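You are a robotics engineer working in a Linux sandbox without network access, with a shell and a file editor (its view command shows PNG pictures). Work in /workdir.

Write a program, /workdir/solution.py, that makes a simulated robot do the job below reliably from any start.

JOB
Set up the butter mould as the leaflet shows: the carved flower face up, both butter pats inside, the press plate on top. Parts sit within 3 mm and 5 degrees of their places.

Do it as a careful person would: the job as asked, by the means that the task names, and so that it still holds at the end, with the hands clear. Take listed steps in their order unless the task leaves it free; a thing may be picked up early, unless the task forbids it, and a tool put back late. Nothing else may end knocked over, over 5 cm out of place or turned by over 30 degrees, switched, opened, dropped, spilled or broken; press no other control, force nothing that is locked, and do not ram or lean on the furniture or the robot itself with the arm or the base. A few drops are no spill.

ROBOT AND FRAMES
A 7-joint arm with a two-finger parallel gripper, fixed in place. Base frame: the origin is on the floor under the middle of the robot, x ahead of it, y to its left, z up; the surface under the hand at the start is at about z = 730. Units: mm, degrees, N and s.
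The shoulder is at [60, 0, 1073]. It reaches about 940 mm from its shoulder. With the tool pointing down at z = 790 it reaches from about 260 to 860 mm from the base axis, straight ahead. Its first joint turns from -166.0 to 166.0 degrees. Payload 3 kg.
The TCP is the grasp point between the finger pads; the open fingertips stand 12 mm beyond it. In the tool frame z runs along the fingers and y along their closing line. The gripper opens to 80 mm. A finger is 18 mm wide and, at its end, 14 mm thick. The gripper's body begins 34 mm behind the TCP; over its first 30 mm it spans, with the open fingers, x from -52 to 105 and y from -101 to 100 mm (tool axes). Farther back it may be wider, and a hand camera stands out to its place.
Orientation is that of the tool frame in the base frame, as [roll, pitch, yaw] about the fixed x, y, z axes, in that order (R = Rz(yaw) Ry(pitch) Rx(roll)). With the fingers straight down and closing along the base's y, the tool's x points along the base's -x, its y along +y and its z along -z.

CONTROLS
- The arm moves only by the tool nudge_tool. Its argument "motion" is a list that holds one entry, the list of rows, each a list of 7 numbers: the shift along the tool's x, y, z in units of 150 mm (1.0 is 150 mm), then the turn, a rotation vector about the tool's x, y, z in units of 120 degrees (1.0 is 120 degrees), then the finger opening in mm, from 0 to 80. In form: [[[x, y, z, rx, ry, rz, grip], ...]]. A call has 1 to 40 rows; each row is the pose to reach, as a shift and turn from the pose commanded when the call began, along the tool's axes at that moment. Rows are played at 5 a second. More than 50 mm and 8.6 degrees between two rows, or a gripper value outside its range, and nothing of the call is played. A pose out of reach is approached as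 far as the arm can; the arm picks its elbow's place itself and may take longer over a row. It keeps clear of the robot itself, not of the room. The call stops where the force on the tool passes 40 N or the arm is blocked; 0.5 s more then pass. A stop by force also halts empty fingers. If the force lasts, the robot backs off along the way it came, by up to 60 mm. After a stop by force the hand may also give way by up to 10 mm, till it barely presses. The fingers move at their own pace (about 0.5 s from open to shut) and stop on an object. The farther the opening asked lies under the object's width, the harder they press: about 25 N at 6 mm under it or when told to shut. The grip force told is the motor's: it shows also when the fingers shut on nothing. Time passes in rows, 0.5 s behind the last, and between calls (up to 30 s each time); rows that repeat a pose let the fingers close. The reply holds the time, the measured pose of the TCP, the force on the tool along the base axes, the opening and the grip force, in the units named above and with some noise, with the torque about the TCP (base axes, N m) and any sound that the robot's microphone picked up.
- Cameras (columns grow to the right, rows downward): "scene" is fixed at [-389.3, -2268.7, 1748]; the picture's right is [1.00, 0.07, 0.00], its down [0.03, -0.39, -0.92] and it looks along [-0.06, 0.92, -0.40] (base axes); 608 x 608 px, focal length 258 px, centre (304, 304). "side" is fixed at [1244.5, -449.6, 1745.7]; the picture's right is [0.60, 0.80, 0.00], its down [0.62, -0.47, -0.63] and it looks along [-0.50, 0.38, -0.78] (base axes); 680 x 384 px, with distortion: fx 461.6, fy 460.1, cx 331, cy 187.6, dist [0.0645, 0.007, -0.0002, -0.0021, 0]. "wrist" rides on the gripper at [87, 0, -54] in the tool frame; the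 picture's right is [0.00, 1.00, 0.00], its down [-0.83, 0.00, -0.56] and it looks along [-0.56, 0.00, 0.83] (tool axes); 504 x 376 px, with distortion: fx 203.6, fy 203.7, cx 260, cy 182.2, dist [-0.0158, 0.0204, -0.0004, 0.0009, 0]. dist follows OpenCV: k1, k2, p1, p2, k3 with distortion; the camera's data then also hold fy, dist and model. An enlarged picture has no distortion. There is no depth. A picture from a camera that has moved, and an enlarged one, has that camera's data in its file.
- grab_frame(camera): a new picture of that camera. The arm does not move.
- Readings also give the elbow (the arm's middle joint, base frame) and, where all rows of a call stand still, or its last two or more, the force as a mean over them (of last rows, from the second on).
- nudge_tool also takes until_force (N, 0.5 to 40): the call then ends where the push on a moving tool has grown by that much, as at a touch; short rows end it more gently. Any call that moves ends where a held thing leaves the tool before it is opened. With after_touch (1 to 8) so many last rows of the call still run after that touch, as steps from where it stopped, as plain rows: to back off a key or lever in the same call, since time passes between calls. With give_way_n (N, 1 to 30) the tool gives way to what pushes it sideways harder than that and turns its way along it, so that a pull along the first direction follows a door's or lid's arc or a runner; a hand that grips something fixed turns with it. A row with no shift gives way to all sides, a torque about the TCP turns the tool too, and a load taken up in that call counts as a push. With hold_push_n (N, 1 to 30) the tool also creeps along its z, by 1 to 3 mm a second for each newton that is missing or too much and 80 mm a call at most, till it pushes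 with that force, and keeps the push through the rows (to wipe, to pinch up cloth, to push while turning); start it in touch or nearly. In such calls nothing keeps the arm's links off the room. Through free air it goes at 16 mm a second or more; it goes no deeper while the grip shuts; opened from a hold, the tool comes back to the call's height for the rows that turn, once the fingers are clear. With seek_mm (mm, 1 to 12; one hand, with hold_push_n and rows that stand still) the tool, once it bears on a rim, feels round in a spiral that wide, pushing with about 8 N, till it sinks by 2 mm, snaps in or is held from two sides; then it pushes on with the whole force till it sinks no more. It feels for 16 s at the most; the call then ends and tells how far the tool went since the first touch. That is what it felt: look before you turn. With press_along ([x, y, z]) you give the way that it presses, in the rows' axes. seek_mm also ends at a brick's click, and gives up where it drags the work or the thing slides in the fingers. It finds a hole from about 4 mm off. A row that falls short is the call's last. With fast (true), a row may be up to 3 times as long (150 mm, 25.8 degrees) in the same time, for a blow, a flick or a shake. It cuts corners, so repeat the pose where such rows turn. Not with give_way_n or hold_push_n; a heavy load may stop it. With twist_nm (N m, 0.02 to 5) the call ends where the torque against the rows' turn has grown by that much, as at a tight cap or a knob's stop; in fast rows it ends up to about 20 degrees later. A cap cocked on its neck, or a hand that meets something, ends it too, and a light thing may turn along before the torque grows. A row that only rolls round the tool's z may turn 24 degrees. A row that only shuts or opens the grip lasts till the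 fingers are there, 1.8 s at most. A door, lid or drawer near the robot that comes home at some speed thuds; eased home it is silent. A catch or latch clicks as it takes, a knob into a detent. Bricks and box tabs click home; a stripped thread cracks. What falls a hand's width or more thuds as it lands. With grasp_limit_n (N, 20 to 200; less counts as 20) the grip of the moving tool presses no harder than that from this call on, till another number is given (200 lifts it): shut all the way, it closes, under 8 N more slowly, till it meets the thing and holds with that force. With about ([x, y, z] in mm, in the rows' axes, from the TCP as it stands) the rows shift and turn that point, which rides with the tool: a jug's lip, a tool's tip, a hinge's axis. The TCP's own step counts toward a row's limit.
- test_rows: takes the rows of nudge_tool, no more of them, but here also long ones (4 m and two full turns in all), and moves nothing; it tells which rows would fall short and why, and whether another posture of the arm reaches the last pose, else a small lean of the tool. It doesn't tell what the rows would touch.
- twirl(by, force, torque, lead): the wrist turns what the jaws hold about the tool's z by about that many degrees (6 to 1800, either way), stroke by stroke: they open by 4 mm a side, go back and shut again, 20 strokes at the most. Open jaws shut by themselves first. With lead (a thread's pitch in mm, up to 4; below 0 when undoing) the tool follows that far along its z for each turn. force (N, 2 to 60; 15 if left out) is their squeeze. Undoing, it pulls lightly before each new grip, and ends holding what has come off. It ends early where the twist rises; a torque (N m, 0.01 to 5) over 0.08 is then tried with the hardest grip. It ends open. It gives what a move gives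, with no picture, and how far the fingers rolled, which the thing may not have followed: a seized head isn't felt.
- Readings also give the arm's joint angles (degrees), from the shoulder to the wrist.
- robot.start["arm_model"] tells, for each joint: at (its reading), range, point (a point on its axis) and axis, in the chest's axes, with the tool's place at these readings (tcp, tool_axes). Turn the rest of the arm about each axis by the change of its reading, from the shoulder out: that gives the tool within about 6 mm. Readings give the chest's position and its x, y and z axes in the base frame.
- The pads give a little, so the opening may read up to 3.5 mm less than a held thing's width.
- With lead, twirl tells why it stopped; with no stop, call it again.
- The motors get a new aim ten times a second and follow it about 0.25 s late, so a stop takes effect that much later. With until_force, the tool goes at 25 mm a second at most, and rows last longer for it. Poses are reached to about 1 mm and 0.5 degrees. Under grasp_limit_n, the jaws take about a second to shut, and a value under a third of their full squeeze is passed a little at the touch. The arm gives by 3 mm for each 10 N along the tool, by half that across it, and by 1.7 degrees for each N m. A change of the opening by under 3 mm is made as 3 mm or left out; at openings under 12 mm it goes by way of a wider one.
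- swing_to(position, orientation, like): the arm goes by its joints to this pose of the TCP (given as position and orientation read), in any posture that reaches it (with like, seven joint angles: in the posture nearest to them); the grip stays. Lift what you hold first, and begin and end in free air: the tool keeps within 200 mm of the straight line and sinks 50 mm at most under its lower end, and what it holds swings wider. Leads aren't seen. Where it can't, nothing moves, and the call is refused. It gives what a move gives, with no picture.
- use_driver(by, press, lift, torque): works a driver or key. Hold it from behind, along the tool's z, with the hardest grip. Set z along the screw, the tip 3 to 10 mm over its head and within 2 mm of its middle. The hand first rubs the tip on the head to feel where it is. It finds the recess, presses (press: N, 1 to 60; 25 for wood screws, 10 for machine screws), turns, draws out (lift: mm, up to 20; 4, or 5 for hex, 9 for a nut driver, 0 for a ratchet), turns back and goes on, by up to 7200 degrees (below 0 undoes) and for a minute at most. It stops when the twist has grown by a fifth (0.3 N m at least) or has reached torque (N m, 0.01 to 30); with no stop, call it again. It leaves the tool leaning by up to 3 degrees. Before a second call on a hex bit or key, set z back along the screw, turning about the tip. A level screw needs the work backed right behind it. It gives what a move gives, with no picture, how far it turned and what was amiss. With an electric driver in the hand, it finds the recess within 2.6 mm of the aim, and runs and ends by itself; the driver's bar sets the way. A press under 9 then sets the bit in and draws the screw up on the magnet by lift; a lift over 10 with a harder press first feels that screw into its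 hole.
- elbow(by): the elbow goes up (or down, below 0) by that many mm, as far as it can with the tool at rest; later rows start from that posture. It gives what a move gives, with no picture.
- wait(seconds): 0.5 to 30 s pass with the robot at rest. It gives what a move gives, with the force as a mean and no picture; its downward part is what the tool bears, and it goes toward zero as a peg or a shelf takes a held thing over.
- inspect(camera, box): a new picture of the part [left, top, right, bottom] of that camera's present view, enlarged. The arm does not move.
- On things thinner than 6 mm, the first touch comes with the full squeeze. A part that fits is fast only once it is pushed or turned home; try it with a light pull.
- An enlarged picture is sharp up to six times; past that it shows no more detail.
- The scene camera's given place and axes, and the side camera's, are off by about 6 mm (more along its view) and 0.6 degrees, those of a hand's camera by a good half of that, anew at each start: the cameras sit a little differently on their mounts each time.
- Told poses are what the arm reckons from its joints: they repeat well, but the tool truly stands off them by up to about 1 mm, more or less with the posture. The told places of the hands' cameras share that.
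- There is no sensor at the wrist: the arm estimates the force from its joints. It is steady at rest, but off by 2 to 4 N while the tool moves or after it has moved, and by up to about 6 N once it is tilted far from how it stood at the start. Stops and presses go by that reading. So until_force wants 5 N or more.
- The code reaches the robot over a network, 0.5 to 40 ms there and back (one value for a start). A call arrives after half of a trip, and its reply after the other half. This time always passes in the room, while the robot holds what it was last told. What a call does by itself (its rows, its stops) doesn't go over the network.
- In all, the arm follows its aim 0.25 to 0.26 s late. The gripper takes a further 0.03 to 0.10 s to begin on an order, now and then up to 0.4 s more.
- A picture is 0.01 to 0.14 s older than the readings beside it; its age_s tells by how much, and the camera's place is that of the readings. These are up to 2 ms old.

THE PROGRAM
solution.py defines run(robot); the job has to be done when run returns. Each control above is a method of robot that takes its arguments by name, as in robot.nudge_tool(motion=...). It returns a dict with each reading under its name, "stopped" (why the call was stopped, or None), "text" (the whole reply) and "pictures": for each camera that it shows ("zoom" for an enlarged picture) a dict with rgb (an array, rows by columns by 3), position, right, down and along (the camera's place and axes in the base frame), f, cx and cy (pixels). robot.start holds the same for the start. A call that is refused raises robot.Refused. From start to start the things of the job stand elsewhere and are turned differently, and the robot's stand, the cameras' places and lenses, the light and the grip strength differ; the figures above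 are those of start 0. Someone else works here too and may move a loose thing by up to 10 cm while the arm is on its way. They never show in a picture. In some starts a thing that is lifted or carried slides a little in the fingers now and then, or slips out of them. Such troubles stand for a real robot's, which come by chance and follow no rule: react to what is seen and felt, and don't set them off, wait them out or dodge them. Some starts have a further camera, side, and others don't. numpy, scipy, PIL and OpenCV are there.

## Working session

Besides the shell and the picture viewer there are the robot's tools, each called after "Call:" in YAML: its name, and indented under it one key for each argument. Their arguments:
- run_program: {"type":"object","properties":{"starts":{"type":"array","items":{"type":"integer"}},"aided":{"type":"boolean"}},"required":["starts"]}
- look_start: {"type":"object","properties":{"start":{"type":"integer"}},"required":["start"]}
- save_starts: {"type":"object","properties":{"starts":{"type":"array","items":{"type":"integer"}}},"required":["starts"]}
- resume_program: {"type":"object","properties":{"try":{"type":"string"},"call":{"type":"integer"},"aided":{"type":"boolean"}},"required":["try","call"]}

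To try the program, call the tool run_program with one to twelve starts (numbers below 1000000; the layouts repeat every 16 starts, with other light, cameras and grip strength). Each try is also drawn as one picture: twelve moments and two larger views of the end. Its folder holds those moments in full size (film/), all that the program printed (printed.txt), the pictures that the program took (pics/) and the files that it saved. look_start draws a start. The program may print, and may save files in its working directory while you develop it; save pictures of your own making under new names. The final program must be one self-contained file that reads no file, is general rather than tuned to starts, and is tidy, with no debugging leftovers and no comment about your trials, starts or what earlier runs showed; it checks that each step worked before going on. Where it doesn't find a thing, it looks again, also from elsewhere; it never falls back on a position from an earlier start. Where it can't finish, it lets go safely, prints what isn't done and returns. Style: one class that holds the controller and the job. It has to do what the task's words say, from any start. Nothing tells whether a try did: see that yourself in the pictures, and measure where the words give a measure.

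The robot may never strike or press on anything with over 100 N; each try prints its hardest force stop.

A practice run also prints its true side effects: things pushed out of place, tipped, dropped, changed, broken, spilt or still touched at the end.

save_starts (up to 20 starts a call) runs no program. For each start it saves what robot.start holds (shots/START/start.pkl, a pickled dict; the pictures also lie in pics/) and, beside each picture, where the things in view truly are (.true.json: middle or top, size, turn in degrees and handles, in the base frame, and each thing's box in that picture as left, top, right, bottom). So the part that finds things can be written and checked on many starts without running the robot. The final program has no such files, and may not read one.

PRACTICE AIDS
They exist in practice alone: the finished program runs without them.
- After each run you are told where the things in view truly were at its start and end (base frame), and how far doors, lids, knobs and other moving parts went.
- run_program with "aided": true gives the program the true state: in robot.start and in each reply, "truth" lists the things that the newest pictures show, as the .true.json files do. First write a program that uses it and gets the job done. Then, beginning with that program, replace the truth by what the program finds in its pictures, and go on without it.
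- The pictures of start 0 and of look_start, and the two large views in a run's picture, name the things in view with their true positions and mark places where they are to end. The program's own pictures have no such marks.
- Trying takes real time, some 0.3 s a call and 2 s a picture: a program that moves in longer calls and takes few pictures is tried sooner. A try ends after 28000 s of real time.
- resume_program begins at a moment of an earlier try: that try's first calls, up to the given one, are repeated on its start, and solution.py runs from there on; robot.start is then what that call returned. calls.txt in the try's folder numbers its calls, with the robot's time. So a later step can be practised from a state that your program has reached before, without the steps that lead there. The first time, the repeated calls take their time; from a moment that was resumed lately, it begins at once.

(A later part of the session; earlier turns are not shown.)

```bash
cd /workdir && cat src/plan.py
```

```text
# ---------------------------------------------------------------- the arm's reach

DOWN = np.diag([-1.0, 1.0, -1.0])
UPPER_ARM, FOREARM, FOREARM_KINK, WRIST_OFFSET, FLANGE = 326.6, 392.8, 12.1, 88.0, 207.0
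FULL_STRETCH, ROLL_RANGE = 711.0, (-200.0, 114.0)


def posture(tools, shoulder):
    """How the arm stands for tool poses, with its elbow up.

    Gives the distance from shoulder to wrist, the sines of the wrist's bend in the arm's plane and out of it,
    the last joint's angle, and coordinates to move by: position, tilt, and a yaw that never jumps.
    """
    axis = tools[..., :3, 2]
    wrist = hub = tools[..., :3, 3] - FLANGE * axis - shoulder
    for _ in range(4):
        stretch, ahead = np.sqrt(dot(wrist, wrist)), unit(wrist * [1, 1, 0])
        corner = np.arccos(np.clip((FOREARM ** 2 + stretch ** 2 - UPPER_ARM ** 2) / (2 * FOREARM * stretch), -1, 1))
        climb = np.arcsin(wrist[..., 2:] / stretch) - corner - np.radians(FOREARM_KINK)
        hinge, left = np.cross(np.cos(climb) * ahead + np.sin(climb) * UP, axis), np.cross(UP, ahead)
        bend = dot(hinge, left)
        outward = unit(np.cross(axis, hinge + np.maximum(0.15 - bend, 0) * left))
        wrist = hub - WRIST_OFFSET * outward
    roll = wrap(heading((-outward[..., None, :] @ tools[..., :3, :3])[..., 0, :] * [1, -1, 0]) + 45) - 45
    tilt = unit(np.cross(-UP, axis)) * np.degrees(np.arccos(np.clip(-axis[..., 2:], -1, 1)))
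    front = heading(Rotation.from_rotvec(-tilt, degrees=True).apply(-tools[..., :3, 0]))
    yaw = heading(hub) - roll
    coordinates = np.concatenate([tools[..., :3, 3], tilt, (yaw + wrap(front - yaw))[..., None]], -1)
    return Record(coordinates=coordinates, roll=roll, stretch=np.linalg.norm(wrist, axis=-1), bend=bend[..., 0],
                  skew=np.abs(dot(axis, left))[..., 0])


def strain(tools, shoulder):
    """A cost that grows near the arm's limits and is infinite past them."""
    arm = posture(tools, shoulder)
    spare = np.array([(arm.roll - ROLL_RANGE[0]) / 30, (ROLL_RANGE[1] - arm.roll) / 30,
                      (FULL_STRETCH - arm.stretch) / 15, (arm.stretch - 230) / 50,
                      (arm.bend + np.maximum(0.3 - 3 * arm.skew, -0.1)) / 0.25])
    return np.where(spare.min(0) < 0, np.inf, 1.3 * np.maximum(1 - spare, 0).sum(0) + np.abs(arm.roll) / 300)


def route(start, end, shoulder, stride):
    """Poses from one to another, at most a stride and a few degrees apart."""
    first, last = (posture(tool, shoulder).coordinates for tool in (start, end))
    way = last - first
    angle = np.linalg.norm(way[3:6]) + abs(way[6])
    count = int(np.ceil(max(np.linalg.norm(way[:3]) / stride, angle / min(stride / 4, 8), 1)))
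    return [from_step(at[:6]) @ turn("z", at[6]) @ pose(rotation=DOWN) for at in np.linspace(first, last, count + 1)[1:]]


# ---------------------------------------------------------------- free space

MAP_CORNER, MAP_SIZE = np.array([-700, -520]), (1400, 1000)


def height_map(board, bodies):
    """The height of the highest thing over each square mm on and round the work board."""
    heights = np.full(MAP_SIZE, -BOARD_THICKNESS, np.float32)
    for body in bodies:
        corners = carry(inverse(board), corners_of(body))[:, :2] - MAP_CORNER
        low, high = (np.clip(np.rint(end), 0, MAP_SIZE).astype(int) for end in (corners.min(0), corners.max(0) + 1))
        to_body, above = inverse(body.pose) @ board, 500
        starts = carry(to_body, lattice(*map(np.arange, low + MAP_CORNER, high + MAP_CORNER), [above]))
        enter, leave = ray_spans(starts.astype(np.float32), -to_body[:3, 2].astype(np.float32),
                                 body.shape.boxes.astype(np.float32))
        patch = heights[low[0]:high[0], low[1]:high[1]]
        np.maximum(patch, np.where(enter < leave, above - enter, -np.inf).max(1).reshape(patch.shape), out=patch)
    return Record(board=board, heights=heights)


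def widened(ground, margin):
    """A height map in which everything is wider by a margin."""
    disc = cv2.getStructuringElement(cv2.MORPH_ELLIPSE if margin < 10 else cv2.MORPH_RECT, (2 * margin + 1,) * 2)
    return Record(board=ground.board, heights=cv2.dilate(ground.heights, disc))


def headroom(ground, frames, points):
    """For each frame, the least height over the ground of the points that ride with it."""
    frames = (inverse(ground.board) @ frames).astype(np.float32)
    placed = frames[..., :3, :3] @ points.T.astype(np.float32) + frames[..., :3, 3:]
    x, y = (np.clip(np.rint(placed[..., k, :]) - MAP_CORNER[k], 0, MAP_SIZE[k] - 1).astype(int) for k in (0, 1))
    return (placed[..., 2, :] - ground.heights[x, y]).min(-1)


@lru_cache(maxsize=100)
def hand_points(gap, lens):
    """Points on the hand's outside, closer together on its lower end."""
    boxes = hand_boxes(gap, lens)
    fine, coarse = surface(boxes, 9)[0], surface(boxes, 25)[0]
    return np.vstack([fine[fine[:, 2] > -60], coarse[coarse[:, 2] <= -60]])


def ways_to_lie(shape, place, stances, ground):
    """Poses of a shape in some stances at a place: on the work board, and on top of what is known to be there."""
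    low = [resting(shape, turn("z", yaw) @ stance, place - 2 * UP) for yaw, stance in product(range(0, 360, 15), stances)]
    lifts = [-headroom(ground, guess, shape.skin) for guess in low]
    return low + [shift(z=lift) @ guess for guess, lift in zip(low, lifts) if lift > 8]


def free_spots(ground, near, shoulder, count):
    """Some level, empty places on the work board or before it, the handiest first."""
    places = lattice(range(-330, 400, 30), range(-290, 60, 20))
    x, y = (places - MAP_CORNER).astype(int).T
    patches = [ground.heights[i - 45:i + 45, j - 45:j + 45] for i, j in zip(x, y)]
    places = carry(ground.board, np.c_[places, ground.heights[x, y]])
    crowding = widened(ground, 90).heights[x, y] + widened(ground, 160).heights[x, y]
    reach = np.linalg.norm((places - shoulder)[:, :2], axis=1)
    spots = []
    for at in np.argsort(np.linalg.norm(places - near, axis=1) + 3 * np.abs(reach - 500) + 2 * crowding):
        if len(spots) < count and np.ptp(patches[at]) < 1 and all(np.linalg.norm(places[at] - spot) > 90 for spot in spots):
            spots.append(places[at])
    return spots


# ---------------------------------------------------------------- grips

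# The ways to hold each part: the closing line, the width there, and the middle of that width.
HOLDS = {
    "flower": [(Y, 54, 0), (Z, 14, 7)],
    "side": [(Y, 12, 0), (Z, 76, 38)],
    "end": [(X, 10, 0), (Y, 65, 0), (Z, 66, 33)],
    "clamp": [(X, 16, 0), (Y, 12, 47), (Y, 12, -47), (Z, 28, 38)],
    "pat": [(Y, 50, 0), (X, 49, 0), (Z, 42, 21)],
    "press": [(turn("z", angle)[:3, 0], 32, 0) for angle in range(0, 180, 30)],
}
HALF_WAY = {"flower": "y", "side": "y", "clamp": "x"}
PAD = lattice(np.linspace(-7.5, 7.5, 6), [0], np.linspace(-5, 10.5, 9))


@lru_cache(maxsize=None)
def grips_for(kind, hold, up):
    """Tool poses in a part's frame for one of its holds, coming from about the given side, and their costs."""
    shape, (closing, width, middle), up = SHAPES[kind], HOLDS[kind][hold], np.array(up)
    across, top = np.cross(closing, up), (shape.bounds @ up).max()
    if kind == "press":
        places = (KNOB_HEIGHT - 1) * Z + np.outer([0, 3, -3], np.cross(closing, Z))
    else:
        sideways = np.arange(0, np.ptp(shape.bounds @ across) / 2 - 4, 7)
        places = middle * closing + shape.middle @ across * across + lattice(
            np.r_[-sideways[:0:-1], sideways], top + np.r_[6:-12:-1.5, -12:-38:-5]) @ [across, up]
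    pitches = np.arange(-60, 61, 7.5)
    turns = Rotation.from_rotvec(pitches[:, None] * closing, degrees=True).as_matrix()
    grips = np.tile(np.eye(4), (len(places), len(pitches), 2, 1, 1))
    grips[..., :3, :3] = turns[:, None] @ [np.c_[-s * across, s * closing, -up] for s in BOTH]
    grips[..., :3, 3] = places[:, None, None]
    grips = grips.reshape(-1, 4, 4)
    if kind == "press":
        return grips, np.linalg.norm(grips[:, :2, 3], axis=1)
    pads = (grips[:, :3, :3] @ PAD.T + grips[:, :3, 3:]).transpose(0, 2, 1)
    core = shape.bounds + np.array([[1], [-1]]) * min(shape.bevel, 3) * (1 - np.abs(closing))
    faces = [pads + s * (width / 2 - 0.5) * closing for s in BOTH]
    cover = np.min([(inside(face, shape.boxes) & inside(face, core[None])).mean(1) for face in faces], axis=0)
    cost = 4 * (1 - cover) + np.abs(top - grips[:, :3, 3] @ up - 22) / 40
    enough = cover > (0.27 if up[2] > 0 else 0.15)
    return grips[enough], cost[enough]


def effort(tools, middle, shoulder):
    """The cost of tool poses for holding a part with the given middle: the arm's strain, the tilt and the lever."""
    tilt = np.degrees(np.arccos(np.clip(-tools[..., 2, 2], -1, 1)))
    lever = np.linalg.norm((tools[..., :3, 3] - middle)[..., :2], axis=-1)
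    arm = np.maximum(strain(tools, shoulder), strain(shift(z=70) @ tools, shoulder))
    return np.where(tilt > 62, np.inf, arm + tilt / 36 + (tilt / 50) ** 4 + lever / 50)


def with_margins(ground, least=2):
    return widened(ground, least), widened(ground, 7)


def way_out(closing):
    """The most upward direction square to a closing line."""
    return unit(UP - closing[2] * closing)


def own_ground(part, closing):
    """The height map of a part alone, as fingers meet it that come in square to one of its closing lines."""
    closing = part.pose[:3, :3] @ closing
    away = way_out(closing)
    return height_map(pose(middle_of(part) - 300 * away, np.c_[closing, np.cross(away, closing), away]), [part])


def room_for(tools, grounds, gaps, lens):
    """For each tool pose the best of some finger openings, widest first, and a cost for want of room."""
    costs = []
    for gap, price in zip(gaps, (0, 0.3, 1.2)):
        hand = hand_points(gap, lens)
        free = np.all([headroom(narrow, tools, hand) > 1.2 for narrow, _ in grounds], axis=0)
        tight = np.any([headroom(wide, tools, hand[hand[:, 2] < -10]) < 5 for _, wide in grounds], axis=0)
        costs.append(np.where(free, price, np.inf) + tight)
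    return np.array(gaps)[np.argmin(costs, axis=0)], np.min(costs, axis=0)


def best_placing(shape, grips, costs, width, targets, grounds, shoulder, lens):
    """The cheapest pair of one of some grips and one of some poses to set a part down in."""
    best = Record(cost=np.inf)
    for target in targets:
        totals = costs + effort(target @ grips, carry(target, shape.middle), shoulder)
        some = np.flatnonzero(totals < best.cost)
        if len(some):
            gaps, extra = room_for(target @ grips[some], [grounds], np.minimum([width + 12, width + 7], 80), lens)
            at = (totals[some] + extra).argmin()
            if totals[some[at]] + extra[at] < best.cost:
                best = Record(cost=totals[some[at]] + extra[at], choice=some[at], target=target, release=gaps[at])
    return best


def plan_transfer(part, targets, ground, shoulder, lens):
    """The best way to take a part from where it is to one of some target poses; None if there is none.

    The ground is the height map without the part. A board in a rack may be made to lean.
    """
    best, ground, up = Record(cost=np.inf), with_margins(ground), upward_axis(part.pose)
    for (hold, (closing, width, _)), lean in product(enumerate(HOLDS[part.kind]), (0, 3, -3, 5, -5, 7, -7)):
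        fitting = [target for target in targets if abs(closing @ target[2, :3]) < 0.5]
        if abs(closing @ part.pose[2, :3]) > 0.8 or not fitting or abs(lean) > (best.cost if part.racked else 0):
            continue
        top = upward_axis(part.pose * np.r_[1 - np.abs(closing), 1]) if part.kind != "press" else Z
        sides = {tuple(side) for side in (top, *map(upward_axis, fitting)) if side @ top > -0.5}
        grips, costs = map(np.concatenate, zip(*(grips_for(part.kind, hold, side) for side in sides)))
        tools = part.pose @ from_step(np.r_[0, 0, 0, lean * np.cross(closing, up)]) @ grips
        costs = costs + abs(lean) + effort(tools, middle_of(part), shoulder)
        order, grounds = np.argsort(costs), [ground, with_margins(own_ground(part, closing), 1)]
        for batch in np.array_split(order, len(order) // 300 + 1):
            if not costs[batch[0]] < best.cost:
                break
            gaps = np.minimum(width + 2.4 * abs(lean) + np.r_[24, 14, 8], 80)
            gaps, extra = room_for(tools[batch], grounds, gaps, lens)
            plan = best_placing(part.shape, grips[batch], costs[batch] + extra, width, fitting, ground, shoulder, lens)
            if plan.cost < best.cost:
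                best, at = plan, batch[plan.choice]
                best.grip, best.tool, best.width, best.opening = grips[at], tools[at], width, gaps[plan.choice]
    return best if np.isfinite(best.cost) else None


def spare_places(part, stances, ground, shoulder, count=5):
    """Poses in which a part could stand on a few free spots."""
    level = pose(rotation=ground.board[:3, :3])
    spots = free_spots(ground, middle_of(part), shoulder, count)
    places = np.array([resting(part.shape, level @ turn("z", yaw) @ stance, spot)
                       for spot, stance, yaw in product(spots, stances, range(0, 360, 45))]).reshape(-1, 4, 4)
    return places[headroom(widened(ground, 15), places, part.shape.skin) > -1]


def with_alike(kind, places):
    return [place @ turned for place, turned in product(places, alike(kind))]


def next_stances(part):
    """The stances that bring a part one step nearer to upright: on its end, if it can't be righted at once."""
    on_end = [turn(HALF_WAY[part.kind], angle) for angle in (90, -90) if part.kind in HALF_WAY]
    if on_end and not upright(part) and not upward_axis(on_end[0]) @ upward_axis(part.pose):
        return on_end
    return [np.eye(4)]


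def handy_places(part, stances, ground, shoulder, lens):
    """Spare places for a part; if it is not upright there, only those from which it is easy to take further."""
    places, costs = spare_places(part, stances, ground, shoulder, 2), []
    for place in places:
        there = Record(kind=part.kind, shape=part.shape, pose=place, racked=False)
        if upright(there):
            return with_alike(part.kind, spare_places(part, stances, ground, shoulder))
        targets = with_alike(part.kind, spare_places(there, next_stances(there), ground, shoulder, 1))
        plan = plan_transfer(there, targets, ground, shoulder, lens)
        costs.append(plan.cost if plan else np.inf)
    return with_alike(part.kind, places[np.array(costs) < min(costs, default=0) + 1.5])


def steps_into_the_open(top, height, length, ground, shoulder, lens):
    """Level steps, the shortest first, after which the hand has room to grip a flat part with the given top."""
    steps = lattice(range(-240, 241, 20), range(-240, 241, 20), [0], [0], [0], range(-90, 91, 30))
    steps = steps[np.argsort(np.linalg.norm(steps * [1, 1, 0, 0, 0, 3], axis=1))[1:]]
    centre = pose(top[:3, 3])
    ends = centre @ np.array([from_step(step) for step in steps]) @ inverse(centre) @ top
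    grips = np.vstack([ends @ turn("z", 90) @ shift(0.15 * s * length, 0, min(height - 15, 0)) for s in BOTH])
    roomy = headroom(widened(ground, 12), grips, hand_points(80, lens)) > 0
    return steps[(roomy & (posture(grips, shoulder).stretch < FULL_STRETCH - 15)).reshape(2, -1).any(0)]


def plan_slide(part, ground, shoulder, lens, target=None):
    """How to slide a flat part with the fingertips on its top; None if there is no way.

    It goes to a target, or else into the open; a leaning part sinks flat as it goes.
    The ground is the height map without it.
    """
    sizes, middle = np.ptp(part.shape.bounds, axis=0), middle_of(part)
    up = upward_axis(part.pose / np.r_[sizes ** 0.25, 1])
    height, (width, length) = sizes @ np.abs(up), np.sort(sizes[up == 0])
    if height > width + 2 or part.kind == "press":
        return None
    flat = shift(z=corners_of(part)[:, 2].min() + height / 2 - middle[2]) @ levelled(part.pose, middle, up)
    along, centre, opening = np.eye(3)[(sizes * (up == 0)).argmax()], pose(middle), np.clip(length - 56, 0, 70)
    top = flat @ pose(part.shape.middle + height / 2 * up, np.c_[np.cross(up, along), along, -up])
    tools = np.array([top @ turn("z", yaw) @ turn("y", pitch) @ shift(9 * np.sign(pitch), 0, -12)
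                      for pitch, yaw in product((0, 15, -15), (0, 180))])
    tools = tools[np.argsort(effort(tools, middle, shoulder))]
    skin, hand, grounds = carry(part.pose, part.shape.skin), hand_points(opening, lens), with_margins(ground)
    lifts = -headroom(height_map(ground.board, [part]), tools, hand)
    if target is None:
        steps = steps_into_the_open(top, height, length, ground, shoulder, lens)
    else:
        steps = [to_step(inverse(centre) @ target @ inverse(flat) @ centre) * [1, 1, 0, 0, 0, 1]]
    for step in steps:
        distance = np.linalg.norm(step[:2])
        shares = np.linspace(0, 1, int(max(distance / (3 if lifts.min() > 5 else 8), abs(step[5]) / 4)) + 2)
        moves = centre @ np.array([from_step(step * share) for share in shares]) @ inverse(centre)
        if target is None and headroom(grounds[0], moves[2:], skin).min(initial=0) < -4:
            continue
        for way, lift in zip(moves @ tools[:, None], lifts):
            room = headroom(grounds[target is None], way, hand) + lift * np.maximum(1 - shares * distance / 40, 0)
            if np.isfinite(strain(way, shoulder)).all() and room.min() > 2:
                return Record(way=shift(z=lift) @ way, sinking=lift, opening=opening, places=moves @ flat)
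    return None
```

```bash
cd /workdir && sed -n 1,380p src/job.py
```

```text
# ---------------------------------------------------------------- the job

# The leaflet's steps, each with its seats in the mould's frame.
STEPS = {
    "flower": [shift(z=30)],
    "side": [shift(0, 34, 20) @ turn("z", 180), shift(0, -34, 20)],
    "end": [shift(59.5 * s, 0, 30) for s in BOTH],
    "clamp": [shift(84 * s, 0, 60) for s in BOTH],
    "pat": [shift(26.5 * s, 0, 44) for s in BOTH],
    "press": [shift(z=86)],
}
NAMES = {"flower": "flower plate", "side": "side board", "end": "end board", "clamp": "clamp",
         "pat": "butter pat", "press": "press plate"}
HIDDEN_BY = {"flower": "side", "end": "press", "pat": "press"}

# How far a part may seem to be from its seat, in mm and degrees. Slots hold all but the last two in place.
TOLERANCE = {**dict.fromkeys(STEPS, (3.6, 4.5)), "pat": (2.3, 4.0), "press": (2.8, 4.0)}

# How each part finds its way in: the sway along and across the mould, then stations of (offset
# across, height over the seat, tilt). A tilted part enters with one end, which then guides the other.
ENTRIES = {
    "flower": ((1.2, 1.2), [(0, 9, 0), (0, 3, 0)]),
    "side": ((1.5, 1.2), [(-2.5, 16, 0), (0, 12.5, 0), (0, 6, 0)]),
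    "end": ((1.5, 0), [(-1.5, 73, -6), (-1.5, 66, -6), (1.2, 65, -6), (1.2, 60, -2), (0, 57, 0)]),
    "clamp": ((1.5, 0), [(1, 42, -5), (1, 24, -5), (-1, 23, -5), (-1, 18, 0), (0, 15, 0), (0, 8, 0)]),
    "pat": ((0, 0), [(0, 57, 0), (0, 48, 0)]),
    "press": ((1.5, 1.2), [(0, 14, 0), (0, 4, 0)]),
}
PAT_FALL = 26.0
RACK_SLOTS = {"side": [shift(-255, y, 2) for y in (27, 83)], "end": [shift(x, -75, 2) for x in (-262, -318)]}


# The ways in which a part may lie: upright, on another face, or leaning with an edge on the ground.
STANDING = [np.eye(4)]
FALLEN = [turn("x", angle) for angle in (0, 90, 113, 180, -90)] + [turn("y", 90)]
LEANING = [turn(axis, quarter + lean) @ turn("x", first) for (axis, first), quarter, lean
           in product((("x", 0), ("y", 0), ("y", 90)), range(0, 360, 90), (23, 45, 67))]

FIRM_SQUEEZE, SOFT_SQUEEZE = 8.0, 3.0
FIRM_PUSH, SOFT_PUSH = 8.0, 5.0
TOUCH, PATIENCE = 7.0, 14


def way_in(kind, attempt):
    """A part's poses in its seat's frame from above the rim to just inside, with a sway that dies out.

    Later attempts sway wider and lead with the other end in turn.
    """
    sway, stations = (np.array(values, float) for values in ENTRIES[kind])
    if attempt % 2 and stations[:, 2].any():
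        stations *= (-1, 1, -1)
    star = np.array([(0, 0), (1, 1), (0, 0), (-1, -1), (0, 0), (1, -1), (0, 0), (-1, 1)]) * min(1 + attempt / 4, 1.8)
    heights = np.arange(stations[0, 1], stations[-1, 1], -0.25 if sway.any() else -5)
    offsets, tilts = (np.interp(-heights, -stations[:, 1], stations[:, column]) for column in (0, 2))
    sways = np.resize(star, (len(heights), 2)) * sway * np.minimum((heights - stations[-1, 1]) / 2.5, 1)[:, None]
    way = [shift(x, y + offset, z) @ turn("x", tilt) for (x, y), offset, z, tilt in zip(sways, offsets, heights, tilts)]
    return [*way, shift(z=stations[-1, 1])]


class ButterMould:
    """Holds what is known of the work place, moves the arm and does the job.

    A step that goes wrong raises RuntimeError; the job then takes stock and goes on from what it sees.
    """

    def __init__(self, robot):
        self.robot, start = robot, robot.start
        self.read(start)
        self.aim, self.opening = self.tool, 80.0
        picture = start["pictures"]["wrist"]
        self.optics = Record(f=picture["f"], centre=np.array([picture["cx"], picture["cy"]]),
                             size=np.array(picture["rgb"].shape[1::-1]))
        self.mount, self.mount_error = inverse(self.tool) @ camera_pose(picture), np.eye(4)
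        self.lens = tuple(self.mount[:3, 3])
        self.shoulder = start["chest position"] + start["arm_model"]["point"][0] @ np.array(start["chest axes"])
        self.sole_tint = np.zeros(3, np.float32)
        self.board = self.leaflet = self.sole = self.held = self.grip = self.width = None
        self.parts = []

    # ------------------------------------------------------------ moving

    def read(self, reply):
        self.tool = pose(reply["position"], Rotation.from_euler("xyz", reply["orientation"], degrees=True).as_matrix())
        self.gap, self.swivel = reply["finger_gap"], reply["joint angles"][2]

    def play(self, path, **limits):
        """Plays a short path in one call. Returns whether a touch ended it."""
        rows = [[*(to_step(inverse(self.aim) @ at) / ([150] * 3 + [120] * 3)).tolist(), float(self.opening)]
                for at in path]
        reply = self.robot.nudge_tool(motion=[rows + rows[-1:]], **limits)
        self.read(reply)
        distance, angle = apart(path[-1], self.tool)
        trust = 1 if reply["stopped"] or distance > 2.5 or angle > 1.5 else 0.3
        self.aim = path[-1] @ from_step(trust * to_step(inverse(path[-1]) @ self.tool))
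        if self.held and ("left the tool" in str(reply["stopped"]) or self.gap < self.opening + 1):
            part, self.held = self.held, None
            self.lose(part, "slipped out of the fingers")
        if reply["stopped"] and "until_force" not in limits:
            raise RuntimeError(f"the arm was stopped: {reply['stopped']}")
        if not reply["stopped"] and "hold_push_n" not in limits and (distance > 10 or angle > 4):
            raise RuntimeError("the arm fell short of a pose")
        return bool(reply["stopped"])

    def move(self, *targets, stride=35.0, **limits):
        """Goes straight from pose to pose. Returns whether a touch ended the way."""
        path = []
        for start, end in zip([self.aim, *targets], targets):
            path += route(start, end, self.shoulder, stride)
        return any(self.play(path[at:at + 20], **limits) for at in range(0, len(path), 20))

    def feel(self, *targets, force=TOUCH):
        """Moves slowly until a touch. Returns whether there was one."""
        return self.move(*targets, stride=6, until_force=force)

    def rise(self, height, stride=6):
        self.move(shift(z=height) @ self.aim, stride=stride)

    def set_opening(self, opening):
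        self.opening = opening
        self.play([self.aim] * 4)

    def cross(self, target):
        """Goes over everything in the way to a pose, or to a safe height above it."""
        points = hand_points(round(max(self.gap, self.opening)), self.lens)
        if self.held:
            points = np.vstack([points, carry(self.grip, self.held.shape.skin)])
        way = np.array([self.aim, *route(self.aim, target, self.shoulder, 12)])
        ground = widened(self.ground(self.held), 20)
        np.maximum(ground.heights, 54, out=ground.heights)
        safe = (way[:, 2, 3] - headroom(ground, way, points)).max() + (18 if self.held else 30)
        start, end = (shift(z=max(safe - at[2, 3], 0)) @ at for at in (self.aim, target))
        self.move(start, end, stride=25 if self.held else 40)
        if abs(self.swivel) > 20:
            self.read(self.robot.elbow(by=150))

    def travel(self, target):
        """Goes over everything in the way, and slowly down to a pose."""
        self.cross(target)
        if self.aim[2, 3] > target[2, 3] + 1.5 and self.feel(target):
            raise RuntimeError("something was in the way")

    # ------------------------------------------------------------ what is known

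    def bodies(self, *left_out):
        """Everything known to stand on the table."""
        known = [self.board, self.leaflet, self.sole, *self.parts]
        return [body for body in known if body and not any(body is other for other in left_out)]

    def ground(self, *left_out):
        return height_map(self.board.pose, self.bodies(*left_out))

    def seated(self, *kinds):
        return [part for part in self.parts if part.seat is not None and part.kind in kinds]

    def loose(self, *kinds):
        return [part for part in self.parts if part.seat is None and part.kind in kinds]

    def open_seats(self, kind):
        return [seat for seat in range(len(STEPS[kind])) if all(part.seat != seat for part in self.seated(kind))]

    def on_mould(self, part):
        points = carry(inverse(self.sole.pose) @ part.pose, part.shape.skin)
        return inside(points, box(-105, 105, -58, 58, 20, 300)[None]).any()

    def lacking(self):
        return [kind for kind, seats in STEPS.items() if sum(part.kind == kind for part in self.parts) < len(seats)]

    def forget(self, part):
        self.parts = [other for other in self.parts if other is not part]

    def lose(self, part, how):
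        self.forget(part)
        raise RuntimeError(f"the {NAMES[part.kind]} {how}")

    def seat_pose(self, part, seat):
        """A seat's pose, turned the way that is nearest to how a part lies."""
        quarters = own_turns(part.kind, NEARLY_SAME[part.kind] if part.kind in NEARLY_SQUARE else [])
        places = [self.sole.pose @ STEPS[part.kind][seat] @ half @ quarter
                  for half, quarter in product(alike(part.kind), quarters)]
        return min(places, key=lambda place: apart(place, part.pose)[1])

    def misfit(self, part, seat):
        """How far a part is from a seat, in mm and degrees."""
        middle = pose(part.shape.middle)
        return apart(self.seat_pose(part, seat) @ middle, part.pose @ middle)

    def note_seat(self, part):
        """Counts a part as seated if it lies within the tolerance of a seat that is open to it."""
        part.seat = None
        for seat in self.open_seats(part.kind):
            if (self.misfit(part, seat) <= TOLERANCE[part.kind]).all():
                part.seat, part.pose = seat, self.seat_pose(part, seat)

    # ------------------------------------------------------------ seeing

    def view_of(self, picture):
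        """A wrist picture made ready for fitting."""
        rgb, told = picture["rgb"].astype(np.float32), camera_pose(picture)
        red, green, blue = np.log(cv2.GaussianBlur(rgb, (0, 0), 1.2) + 4).transpose(2, 0, 1)
        hand = hand_boxes(self.gap, self.lens)[:-1] + [[-1.0], [1.0]]
        return Record(told=told, camera=told @ self.mount_error, f=picture["f"],
                      centre=np.array([picture["cx"], picture["cy"]]) - 0.5, image=cv2.GaussianBlur(rgb, (0, 0), 0.9),
                      tints=np.dstack([red + blue - 2 * green, blue - red, green]) - self.sole_tint,
                      hand=Record(pose=self.tool, shape=Record(boxes=hand, bounds=bounds_of(hand))))

    def look(self, *bodies, points=()):
        """A view from where the hand is, enlarged to hold just the given bodies and points."""
        points, size = [*points, *(corner for body in bodies for corner in corners_of(body))], self.optics.size
        middle, half = size / 2, size / 2
        if points:
            self.optics.camera = self.tool @ self.mount @ self.mount_error
            pixels = np.clip(project(self.optics, points), 0, size)
            half = size / 2 * np.clip(((np.ptp(pixels, axis=0) + 40) / size).max(), 0.25, 1)
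            middle = np.clip((pixels.min(0) + pixels.max(0)) / 2, half, size - half)
        frame = np.rint(np.r_[middle - half, middle + half]).astype(int).tolist()
        return self.view_of(self.robot.inspect(camera="wrist", box=frame)["pictures"]["zoom"])

    def face(self, point, roll, distance, slant, pitch=0):
        """Brings the camera to look at a point, from a side given by the last joint's angle."""
        yaw = turn("z", heading(point - self.shoulder) - roll)
        sight = carry(yaw @ turn("y", -slant), -UP)
        tool = pose(point - distance * sight) @ yaw @ pose(rotation=DOWN) @ turn("y", pitch) @ inverse(pose(self.lens))
        ground, points = widened(self.ground(), 25), hand_points(80, self.lens)
        np.maximum(ground.heights, 80, out=ground.heights)
        for _ in range(60):
            stretch = posture(tool, self.shoulder).stretch
            if not 260 < stretch < FULL_STRETCH - 25:
                tool = pose(np.sign(400 - stretch) * 10 * unit((tool[:3, 3] - self.shoulder) * [1, 1, 0])) @ tool
            elif headroom(ground, tool, points) < 30:
                tool = shift(z=10) @ tool
        self.opening = 80.0
        self.cross(tool)
        self.move(tool)

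    def find_mould(self):
        """Finds the work board and the sole, and with the sole the camera's true place on the hand."""
        for bearing in (None, 0, 45, -45, 0):
            if bearing is None:
                view = self.view_of(self.robot.start["pictures"]["wrist"])
            else:
                height = TABLE_HEIGHT + 380
                self.move(shift(z=height - self.aim[2, 3]) @ self.aim, turn("z", bearing) @ pose((400, 0, height), DOWN))
                view = self.look()
            board, match = find_work_board(view)
            if match < 0.08:
                continue
            self.board = Record(shape=WORK_BOARD, pose=board)
            self.leaflet = Record(shape=LEAFLET_ZONE, pose=board @ LEAFLET_PLACE)
            self.face(board[:3, 3], 0, 400, 25)
            views = [self.look()]
            board = find_work_board(views[0])[0]
            sole = fit(views, SOLE, board @ shift(y=-10), (15, 15, 3, 0.5, 0.5, 3), [])
            if sole.support < 0.6:
                sole = find_shifted(views, SOLE, board, [])
            if sole.support < 0.6:
                continue
            for roll, slant, pitch in ((0, 45, -20), (80, 50, -25), (70, 10, 15), (-90, 50, -25), (-90, 0, 25), (-175, 15, 0)):
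                self.face(carry(sole.pose, 30 * UP), roll, 260, slant, pitch)
                views.append(self.look(sole))
            result = calibrate(views[1:], sole.pose)
            if result:
                self.mount_error, sole.pose = result
                for view in views:
                    view.camera = view.told @ self.mount_error
                board = shift(z=sole.pose[2, 3] - board[2, 3]) @ board
                self.sole, self.board = sole, fit(views, WORK_BOARD, board, (8, 8, 0.05, 0.01, 0.01, 2), [sole])
                self.sole_tint = np.median(np.vstack(upward_tints(views, sole, [])), axis=0)
                return views
        raise RuntimeError("the mould's sole was not found")

    def find_leaflet(self, views):
        """Narrows the room kept for the leaflet to where it stands, if the views show that."""
        guesses = [self.board.pose @ shift(x) for x in range(-80, 121, 40)]
        fits = [fit(views, LEAFLET, guess @ LEAFLET_PLACE, (15, 8, 0.5, 0.3, 0.3, 2), self.bodies(self.leaflet),
                    guess @ pose(LEAFLET_PLACE[:3, 3])) for guess in guesses]
        found = max(fits, key=lambda found: found.support)
        if found.support > 0.75 and found.points > 100:
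            self.leaflet = found

    def see_mould(self, views, far=False):
        """Follows the sole, and all that sits on it, to where the views show it. Returns whether they do."""
        mould, back = [self.sole, *self.seated(*STEPS)], inverse(self.sole.pose)
        shape = joined([body.shape for body in mould], [back @ body.pose for body in mould])
        others = self.bodies(*mould)
        flat = self.board.pose @ from_step(to_step(inverse(self.board.pose) @ self.sole.pose) * [1, 1, 0, 0, 0, 1])
        for spread in ((1, 1, 0.5, 0.1, 0.1, 0.4), (6, 6, 0.5, 0.1, 0.1, 3)):
            found = fit(views, shape, flat, spread, others, flat)
            if found.support > 0.7:
                break
        if far and found.support < 0.65:
            found = find_shifted(views, shape, flat, others)
        if found.support < 0.6:
            return False
        for body in mould:
            body.pose = found.pose @ back @ body.pose
        for view in views if len(views) > 1 else []:
            seen = fit([view], shape, found.pose, (1, 1, 1, 0.2, 0.2, 0.2), others)
            if seen.support > 0.7:
                view.camera = found.pose @ inverse(seen.pose) @ view.camera
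        return True

    def level(self, part, views):
        """Lays a part's pose flat on what it stands on, if the views agree with that."""
        flat = levelled(part.pose, middle_of(part))
        foot = corners_of(Record(shape=part.shape, pose=flat))[:, 2].min() - self.board.pose[2, 3]
        lack = min((height - foot for height in ((2,) if part.racked else (-BOARD_THICKNESS, 0, 30, 44))), key=abs)
        if apart(flat, part.pose)[1] < 4.5 and abs(lack) < 4:
            spread = (2, 2, 0.3, 0.2, 0.2, 2) if part.racked else (2, 2, 0.3, 0.03, 0.03, 2)
            found = fit(views, part.shape, shift(z=lack) @ flat, spread, self.bodies(part), pose(middle_of(part)))
            if found.support > part.support - 0.1:
                part.pose = found.pose

    def confirm(self, part, views, spread):
        """Fits a known part anew. Returns whether it is still there, or None if the views don't show it."""
        others = self.bodies(part)
        found = fit(views, part.shape, part.pose, spread, others, pose(middle_of(part)))
        if found.points < 20:
            return None
        plain = found.support > 0.9 and found.points > 100
        if found.support < 0.6 or not plain and colour_match(part.kind, views, found, others) < 0.25:
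            return False
        if part.kind == "flower" and not carving_agrees(views, found, others):
            return False
        part.pose, part.support = found.pose, found.support
        return True

    def find_racked(self, kind, views):
        """A board of a kind that stands in a slot of its rack and is not yet known; None if there is none."""
        slots = [self.board.pose @ slot for slot in RACK_SLOTS.get(kind, [])]
        slots = [slot for slot in slots if all(apart(slot, part.pose)[0] > 20 for part in self.parts)]
        found = identify(kind, views, slots, (5, 5, 1, 1.5, 1.5, 2), self.bodies())
        if found and abs(found.pose[2, 2]) < 0.5:
            found.pose = found.pose @ own_turns(kind, NEARLY_SAME[kind])[1]
        return found

    def find_loose(self, kind, views, fallen):
        """The best fit of one more part of a kind, anywhere in the views; None if there is none."""
        bodies, ground = self.bodies(), self.ground()
        seats = [self.sole.pose @ STEPS[kind][seat] for seat in self.open_seats(kind) if fallen]
        finds = [identify(kind, views, seats, (6, 6, 6, 6, 6, 6), bodies)]
        places = sightings(kind, views, self.board.pose, bodies)
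        for stances, place in [*product([FALLEN if fallen else STANDING], places), *product([LEANING] * fallen, places[:2])]:
            if not any(found and found.score > 1.05 for found in finds):
                close = sorted(views, key=lambda view: -unit(view.camera[:3, 3] - place)[2])[:4]
                guesses = ways_to_lie(SHAPES[kind], place, stances, ground)
                finds.append(identify(kind, close, guesses, (9, 9, 5, 6, 6, 6) if fallen else (9, 9, 4, 4, 4, 6), bodies))
        return max(filter(None, finds), key=lambda found: found.score, default=None)

    def discover(self, kind, views, fallen):
        """Looks in the views for one more part of a kind, if asked also a fallen one. Returns whether it found one."""
        racked = self.find_racked(kind, views)
        found = racked or self.find_loose(kind, views, fallen)
        if found:
            found.kind, found.racked, found.seat, found.aside = kind, found is racked, None, False
            self.parts.append(found)
            self.level(found, views)
            self.note_seat(found)
        return found is not None

    def survey(self, near=None):
        """Looks round the work board until every part is accounted for, first near a point, else all over it."""
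        views, board = [], self.board.pose
        zones = [carry(board, lattice((-270, 0, 270), [y], [25])) for y in (-35, -240)]
        if near is not None:
            zones = [sorted(row, key=lambda at: np.linalg.norm(at - near)) for row in zones]
        for count, middle in enumerate([*zones[0], *zones[1]], 1):
            for roll in (70, -15, -110):
                self.face(middle, roll, 350, 20)
                views.append(self.look(points=middle + lattice((-200, 200), (-200, 200), [0]) @ board[:3, :3].T))
            for part in self.loose(*STEPS):
                if np.linalg.norm(middle_of(part) - middle) < 260:
                    there = self.confirm(part, views[-3:], (3, 3, 2, 2, 2, 3))
                    if there:
                        self.level(part, views[-3:])
                    elif there is False:
                        self.forget(part)
            if near is None and count < 3:
                continue
            for fallen in (True,) if near is not None else (False, True):
```

```bash
cd /workdir && sed -n 380,730p src/job.py
```

```text
            for fallen in (True,) if near is not None else (False, True):
                for kind in ("side", "end", "pat", "clamp", "flower", "press"):
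                    while kind in self.lacking() and self.discover(kind, views, fallen):
                        pass
            if not self.lacking():
                break
        return views

    def check_mould(self):
        """Looks at the mould from three sides; a part seen out of its place no longer counts as seated."""
        for distance in (270, 380):
            views = []
            for roll in (60, -20, -120):
                self.face(carry(self.sole.pose, 60 * UP), roll, distance, 22)
                views.append(self.look(self.sole, *self.seated(*STEPS)) if distance < 300 else self.look())
            if self.see_mould(views, far=distance > 300):
                break
        else:
            raise RuntimeError("the mould was not found")
        for part in self.parts:
            if self.on_mould(part) and (part.seat is None or not self.seated(HIDDEN_BY.get(part.kind))):
                self.check_part(part, views)

    def check_part(self, part, views):
        """Measures a part that was put in its seat, and notes whether it sits there."""
        place, others = part.pose, self.bodies(part)
        there = self.confirm(part, views, (2, 2, 1.5, 2, 2, 2))
        if there is False or there and part.support < 0.75:
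            found = identify(part.kind, views, [place], (6, 6, 6, 7, 7, 6), others)
            if found and (not there or found.support > max(part.support + 0.05, 0.82)):
                part.pose, part.support = found.pose, found.support
            elif not there:
                self.forget(part)
        self.note_seat(part)

    def see_grip(self, view):
        """Measures how the held part lies in the hand."""
        part, others = self.held, self.bodies(self.held)
        shape, spreads = part.shape, np.array([(1.2, 0.6, 1.2, 0.4, 1.2, 0.4), (6, 0.6, 6, 0.4, 10, 0.4)])
        if part.kind == "press":
            spreads[:, [3, 5]] = 1.5
        if part.kind == "pat":
            spreads[0] = 4, 0.6, 4, 0.03, 0.03, 0.4
            give = np.abs(self.grip[1, :3]) * (self.width - self.gap - 0.3) / 2
            shape = make_shape(shape.bounds + [give, -give], bevel=shape.bevel)
        fits = [fit([view], shape, self.tool @ self.grip, spread, others, self.tool) for spread in spreads]
        found = fits[1] if fits[1].support > fits[0].support + 0.05 else fits[0]
        if found.support < 0.5:
            raise RuntimeError(f"the {NAMES[part.kind]} could not be made out in the hand")
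        part.pose, self.grip = found.pose, inverse(self.tool) @ found.pose

    def true_seat(self, kind, seat, view):
        """A seat's pose, fitted to the side boards where a view shows them."""
        nominal = self.sole.pose @ STEPS[kind][seat]
        if kind in ("flower", "side"):
            return nominal
        along = [STEPS[kind][seat][0, 3]] if kind in ("end", "clamp") else [-59.5, 59.5]
        meant, seen = [], []
        for board in self.seated("side"):
            found = fit([view], board.shape, board.pose, (0.7, 0.7, 0.3, 0.5, 0.1, 0.3), self.bodies(board))
            if found.points > 60 and found.support < 0.45:
                raise RuntimeError("a side board is out of place")
            points = [(x * STEPS["side"][board.seat][0, 0], 0, 76) for x in along]
            meant += list(carry(board.pose, points))
            seen += list(carry(found.pose, points))
        meant, seen = (np.array(points)[:, :2] @ [1, 1j] for points in (meant, seen))
        angle = np.angle(np.vdot(meant - meant.mean(), seen - seen.mean()), deg=True)
        return (shift(seen.mean().real, seen.mean().imag) @ turn("z", angle)
                @ shift(-meant.mean().real, -meant.mean().imag) @ nominal)

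    def see_work(self, seat):
        """Measures the held part and its seat in one picture. Returns the seat's pose, or None if the mould has gone."""
        self.held.pose = self.tool @ self.grip
        view = self.look(self.held, self.sole)
        self.see_grip(view)
        return self.true_seat(self.held.kind, seat, view) if self.see_mould([view]) else None

    def seek_mould(self):
        """Looks for the mould from higher up, with a part in the hand."""
        views = []
        self.rise(80, stride=15)
        for back in (0, 90):
            self.cross(pose(-back * unit((self.aim[:3, 3] - self.shoulder) * [1, 1, 0])) @ self.aim)
            self.held.pose = self.tool @ self.grip
            views.append(self.look())
        if not self.see_mould(views, far=True):
            raise RuntimeError("the mould is no longer where it was")

    # ------------------------------------------------------------ taking and putting down

    def plan(self, part, targets):
        return plan_transfer(part, targets, self.ground(part), self.shoulder, self.lens)

    def look_closely(self, part, tool):
        """Measures a part from above a pose of the tool."""
        self.opening = 80.0
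        self.travel(shift(z=corners_of(part)[:, 2].max() + 55 - tool[2, 3]) @ tool)
        views = [self.look(part)]
        if not self.confirm(part, views, (4, 4, 2, 3, 3, 3)):
            self.lose(part, "is no longer where it was")
        if part.kind in NEARLY_SQUARE and not part.racked and not self.on_mould(part):
            found = best_fit(part.kind, views, [part.pose], (1.5, 1.5, 1, 1, 1, 1), self.bodies(part))
            part.pose = found.pose if found else part.pose
        self.level(part, views)

    def pick(self, part, plan, targets):
        """Looks at a part from close by, takes it and lifts it. Returns the plan as carried out, if one is left."""
        name = NAMES[part.kind]
        for _ in range(3):
            self.look_closely(part, plan.tool)
            earlier, plan = plan, self.plan(part, targets)
            if not plan:
                return None
            if (apart(earlier.tool, plan.tool) < (25, 20)).all():
                break
        away = way_out(plan.tool[:3, 1])
        above = pose((corners_of(part)[:, 2].max() + 30 - plan.tool[2, 3]) * away) @ plan.tool
        if apart(earlier.tool, plan.tool)[1] > 20:
            self.cross(above)
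        self.set_opening(plan.opening)
        if self.feel(above, plan.tool):
            raise RuntimeError(f"the hand met something on its way to the {name}")
        self.set_opening(plan.width - (SOFT_SQUEEZE if part.kind == "pat" else FIRM_SQUEEZE))
        if not -4 < self.gap - plan.width < 3:
            self.set_opening(plan.opening)
            raise RuntimeError(f"the fingers missed the {name}")
        self.grip = from_step(to_step(inverse(self.tool) @ plan.tool) * [1, 0, 1, 0, 1, 0]) @ inverse(plan.grip)
        self.held, self.width, part.racked = part, plan.width, False
        self.move(pose(18 * away) @ self.aim, stride=4)
        return plan

    def let_go(self, opening):
        """Opens the fingers and draws them up and away from the part."""
        part, self.held = self.held, None
        part.pose = self.tool @ self.grip
        self.set_opening(opening)
        self.rise(corners_of(part)[:, 2].max() + 20 - self.aim[2, 3])
        self.opening = 80.0
        self.rise(45, stride=15)

    def set_down(self, target, release):
        """Stands the held part on a free spot and checks that it stays there."""
        part = self.held
        self.travel(shift(z=25) @ target @ inverse(self.grip))
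        part.pose = self.tool @ self.grip
        self.see_grip(self.look(part))
        self.feel(*(shift(z=height) @ target @ inverse(self.grip) for height in (15, -5)))
        self.let_go(release)
        part.aside = True
        if not self.confirm(part, [self.look(part)], (4, 4, 3, 3, 3, 4)):
            self.lose(part, "did not stay where it was put")

    def carry_aside(self, part, stances):
        """Takes a part to a free spot in one of some stances. Returns whether there was a way."""
        targets = handy_places(part, stances, self.ground(part), self.shoulder, self.lens)
        plan = self.plan(part, targets)
        plan = plan and self.pick(part, plan, targets)
        if plan:
            self.set_down(plan.target, plan.release)
        return plan is not None

    def slide(self, part, target=None):
        """Slides a low part with the fingertips, to a target or into the open. Returns whether there was a way."""
        for looked in (False, True):
            plan = plan_slide(part, self.ground(part), self.shoulder, self.lens, target)
            if not plan:
                return False
            if not looked:
                self.look_closely(part, plan.way[0])
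        self.set_opening(plan.opening)
        if self.feel(*(shift(z=height) @ plan.way[0] for height in (25, 2.5))):
            raise RuntimeError(f"the hand met something on its way to the {NAMES[part.kind]}")
        for stretch in ([plan.way[0]] * 6, *np.array_split(plan.way, len(plan.way) // 20 + 1)):
            self.play(shift(z=self.aim[2, 3] - plan.way[0][2, 3]) @ stretch, press_along=(-self.aim[2, :3]).tolist(),
                      hold_push_n=SOFT_PUSH if part.kind == "pat" else FIRM_PUSH)
            if not -6 < plan.way[0][2, 3] - self.tool[2, 3] < plan.sinking + 6:
                break
        self.rise(20 + plan.sinking)
        self.opening = 80.0
        self.rise(50, stride=15)
        found = identify(part.kind, [self.look()], plan.places, (8, 8, 1, 1, 1, 6), self.bodies(part))
        if not found:
            self.lose(part, "was not seen after sliding it")
        part.pose = found.pose
        return True

    def make_way(self, part):
        """Brings a part that can't go straight to its seat one step nearer to that."""
        choices = [] if part.aside and upright(part) else [[np.eye(4)]]
        if not upright(part):
            choices += [next_stances(part)] * (len(next_stances(part)) > 1) + [[stance_of(part)]] * (not part.aside)
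        if any(self.carry_aside(part, stances) for stances in choices) or self.slide(part):
            return
        for other in sorted(self.loose(*STEPS), key=lambda other: distance_between(part, other)):
            if 0 < distance_between(part, other) < 170 and not other.racked and not other.aside:
                if self.carry_aside(other, [stance_of(other)]) or self.slide(other):
                    return
        raise RuntimeError(f"there is no way to take the {NAMES[part.kind]}")

    def free_hand(self):
        """Puts down what is held, or opens the fingers a little, and lifts the hand."""
        part = self.held
        if not part:
            self.set_opening(min(self.gap + 8, 80))
            self.rise(max(TABLE_HEIGHT + 170 - self.aim[2, 3], 5), stride=10)
            return
        part.pose = self.tool @ self.grip
        ground = self.ground(part)
        places = spare_places(part, [stance_of(part)], ground, self.shoulder)
        plan = best_placing(part.shape, inverse(self.grip)[None], 0, self.width, places, with_margins(ground),
                            self.shoulder, self.lens)
        if np.isfinite(plan.cost):
            self.set_down(plan.target, plan.release)
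        else:
            self.feel(shift(z=TABLE_HEIGHT - self.aim[2, 3]) @ self.aim)
            self.let_go(min(self.width + 8, 80))

    # ------------------------------------------------------------ building

    def seat_targets(self, kind, seat):
        lift = shift(z=PAT_FALL if kind == "pat" else 0)
        return [lift @ self.sole.pose @ STEPS[kind][seat] @ turned for turned in alike(kind)]

    def choose(self, kind):
        """The next part of a kind, its seat and the plan to take it there, such that the other is served well too."""
        loose, seats = self.loose(kind), self.open_seats(kind)
        if not loose:
            raise RuntimeError(f"a {NAMES[kind]} was not found")
        plans = {(index, seat): self.plan(part, self.seat_targets(kind, seat)) if upright(part) else None
                 for (index, part), seat in product(enumerate(loose), seats)}
        costs = {pair: plan.cost if plan else 100 for pair, plan in plans.items()}
        pairs = min((list(enumerate(order)) for order in permutations(seats, len(loose))),
                    key=lambda pairs: sum(costs[pair] for pair in pairs))
        index, seat = min(pairs, key=lambda pair: (not self.on_mould(loose[pair[0]]), costs[pair]))
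        return loose[index], seat, plans[index, seat]

    def insert(self, plan, seat):
        """Works the held part into its seat and lowers it; backs out and tries anew where it catches."""
        part, kind = self.held, self.held.kind
        turned = min(alike(kind), key=lambda turned: apart(self.sole.pose @ STEPS[kind][seat] @ turned, plan.target)[1])
        place = None
        for attempt in range(6):
            way = [at @ turned for at in way_in(kind, attempt)]
            above = shift(z=max(32 - ENTRIES[kind][1][0][1], 12)) @ way[0]
            if place is None:
                self.cross(self.sole.pose @ STEPS[kind][seat] @ above @ inverse(self.grip))
                place = self.see_work(seat)
            if place is None:
                self.seek_mould()
                continue
            for at in (above, way[0]):
                if place is not None and not self.feel(place @ at @ inverse(self.grip)):
                    place = self.see_work(seat)
            if place is not None and not self.feel(*(place @ at @ inverse(self.grip) for at in way), force=2 * TOUCH):
                place = self.see_work(seat)
                if place is not None and (apart(place @ way[-1], part.pose) < 2.8).all() and self.lower(place @ turned, plan.release):
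                    return
            self.rise(max((self.sole.pose @ STEPS[kind][seat] @ above)[2, 3] - (self.aim @ self.grip)[2, 3], 3), stride=4)
        raise RuntimeError(f"the {NAMES[kind]} would not go in")

    def lower(self, place, release):
        """Lowers the held part to a place, a pat as far as the fingers can follow. Returns whether it got there."""
        if self.held.kind == "pat":
            tool = levelled(place, place[:3, 3]) @ inverse(self.grip)
            ground = widened(self.ground(self.held), 1)
            goal = shift(z=1.5 - headroom(ground, tool, hand_points(release, self.lens))) @ tool
            self.feel(goal)
        else:
            goal = shift(z=place[2, 3] - (self.aim @ self.grip)[2, 3]) @ self.aim
            self.feel(shift(z=-3) @ goal)
        return self.tool[2, 3] - goal[2, 3] < 2.5

    def check_placed(self, part, seat):
        """Looks from two sides whether a part sits in its seat."""
        part.pose = self.seat_pose(part, seat)
        views = [self.look(self.sole, part)]
        self.face(middle_of(part), posture(self.aim, self.shoulder).roll * 0.5 - 40, 230, 20)
        views.append(self.look(self.sole, part))
        self.see_mould(views)
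        self.check_part(part, views)
        if part.seat is None:
            raise RuntimeError(f"the {NAMES[part.kind]} does not sit in its place")

    def advance(self, kind):
        """Puts one more part of a kind in its place, or makes way for that."""
        for part, seat in product(self.loose(kind), self.open_seats(kind)):
            place = self.seat_pose(part, seat)
            sunk = kind == "pat" and abs(middle_of(part)[2] - carry(place, part.shape.middle)[2]) < 2.5
            if sunk and upright(part) and self.misfit(part, seat)[0] < 29 and self.slide(part, place):
                return self.check_placed(part, seat)
        for part in self.loose(*STEPS):
            if part.kind != kind and self.on_mould(part):
                return self.make_way(part)
        part, seat, plan = self.choose(kind)
        plan = plan and self.pick(part, plan, self.seat_targets(kind, seat))
        if not plan:
            return self.make_way(part)
        self.insert(plan, seat)
        self.let_go(plan.release)
        return self.check_placed(part, seat)

    def undone(self):
        return [kind for kind in STEPS if self.open_seats(kind)]

    def build(self, near):
        """Takes stock, does the steps that are left and looks the result over."""
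        if not self.sole:
            self.find_leaflet(self.find_mould() + self.survey())
        else:
            self.check_mould()
            self.survey(near)
        for _ in range(30):
            if not self.undone():
                return self.check_mould()
            self.advance(self.undone()[0])
        raise RuntimeError("the work makes no headway")

    def work(self):
        """Does the job, going on after setbacks, and leaves the hand empty and clear."""
        near = self.tool[:3, 3]
        for _ in range(PATIENCE):
            try:
                if self.held or self.aim[2, 3] < TABLE_HEIGHT + 165:
                    self.free_hand()
                self.build(near)
                if not self.undone():
                    break
            except (RuntimeError, self.robot.Refused) as setback:
                print(f"Setback: {setback}.")
                near = self.tool[:3, 3]
        self.withdraw()
        if self.undone():
            print("Not done:", ", ".join(NAMES[kind] for kind in self.undone()))
        else:
            print("The butter mould is set up.")

    def withdraw(self):
        for _ in range(3):
            try:
                self.free_hand()
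                if not self.held:
                    return
            except (RuntimeError, self.robot.Refused) as setback:
                print(f"Setback: {setback}.")


def run(robot):
    ButterMould(robot).work()
```

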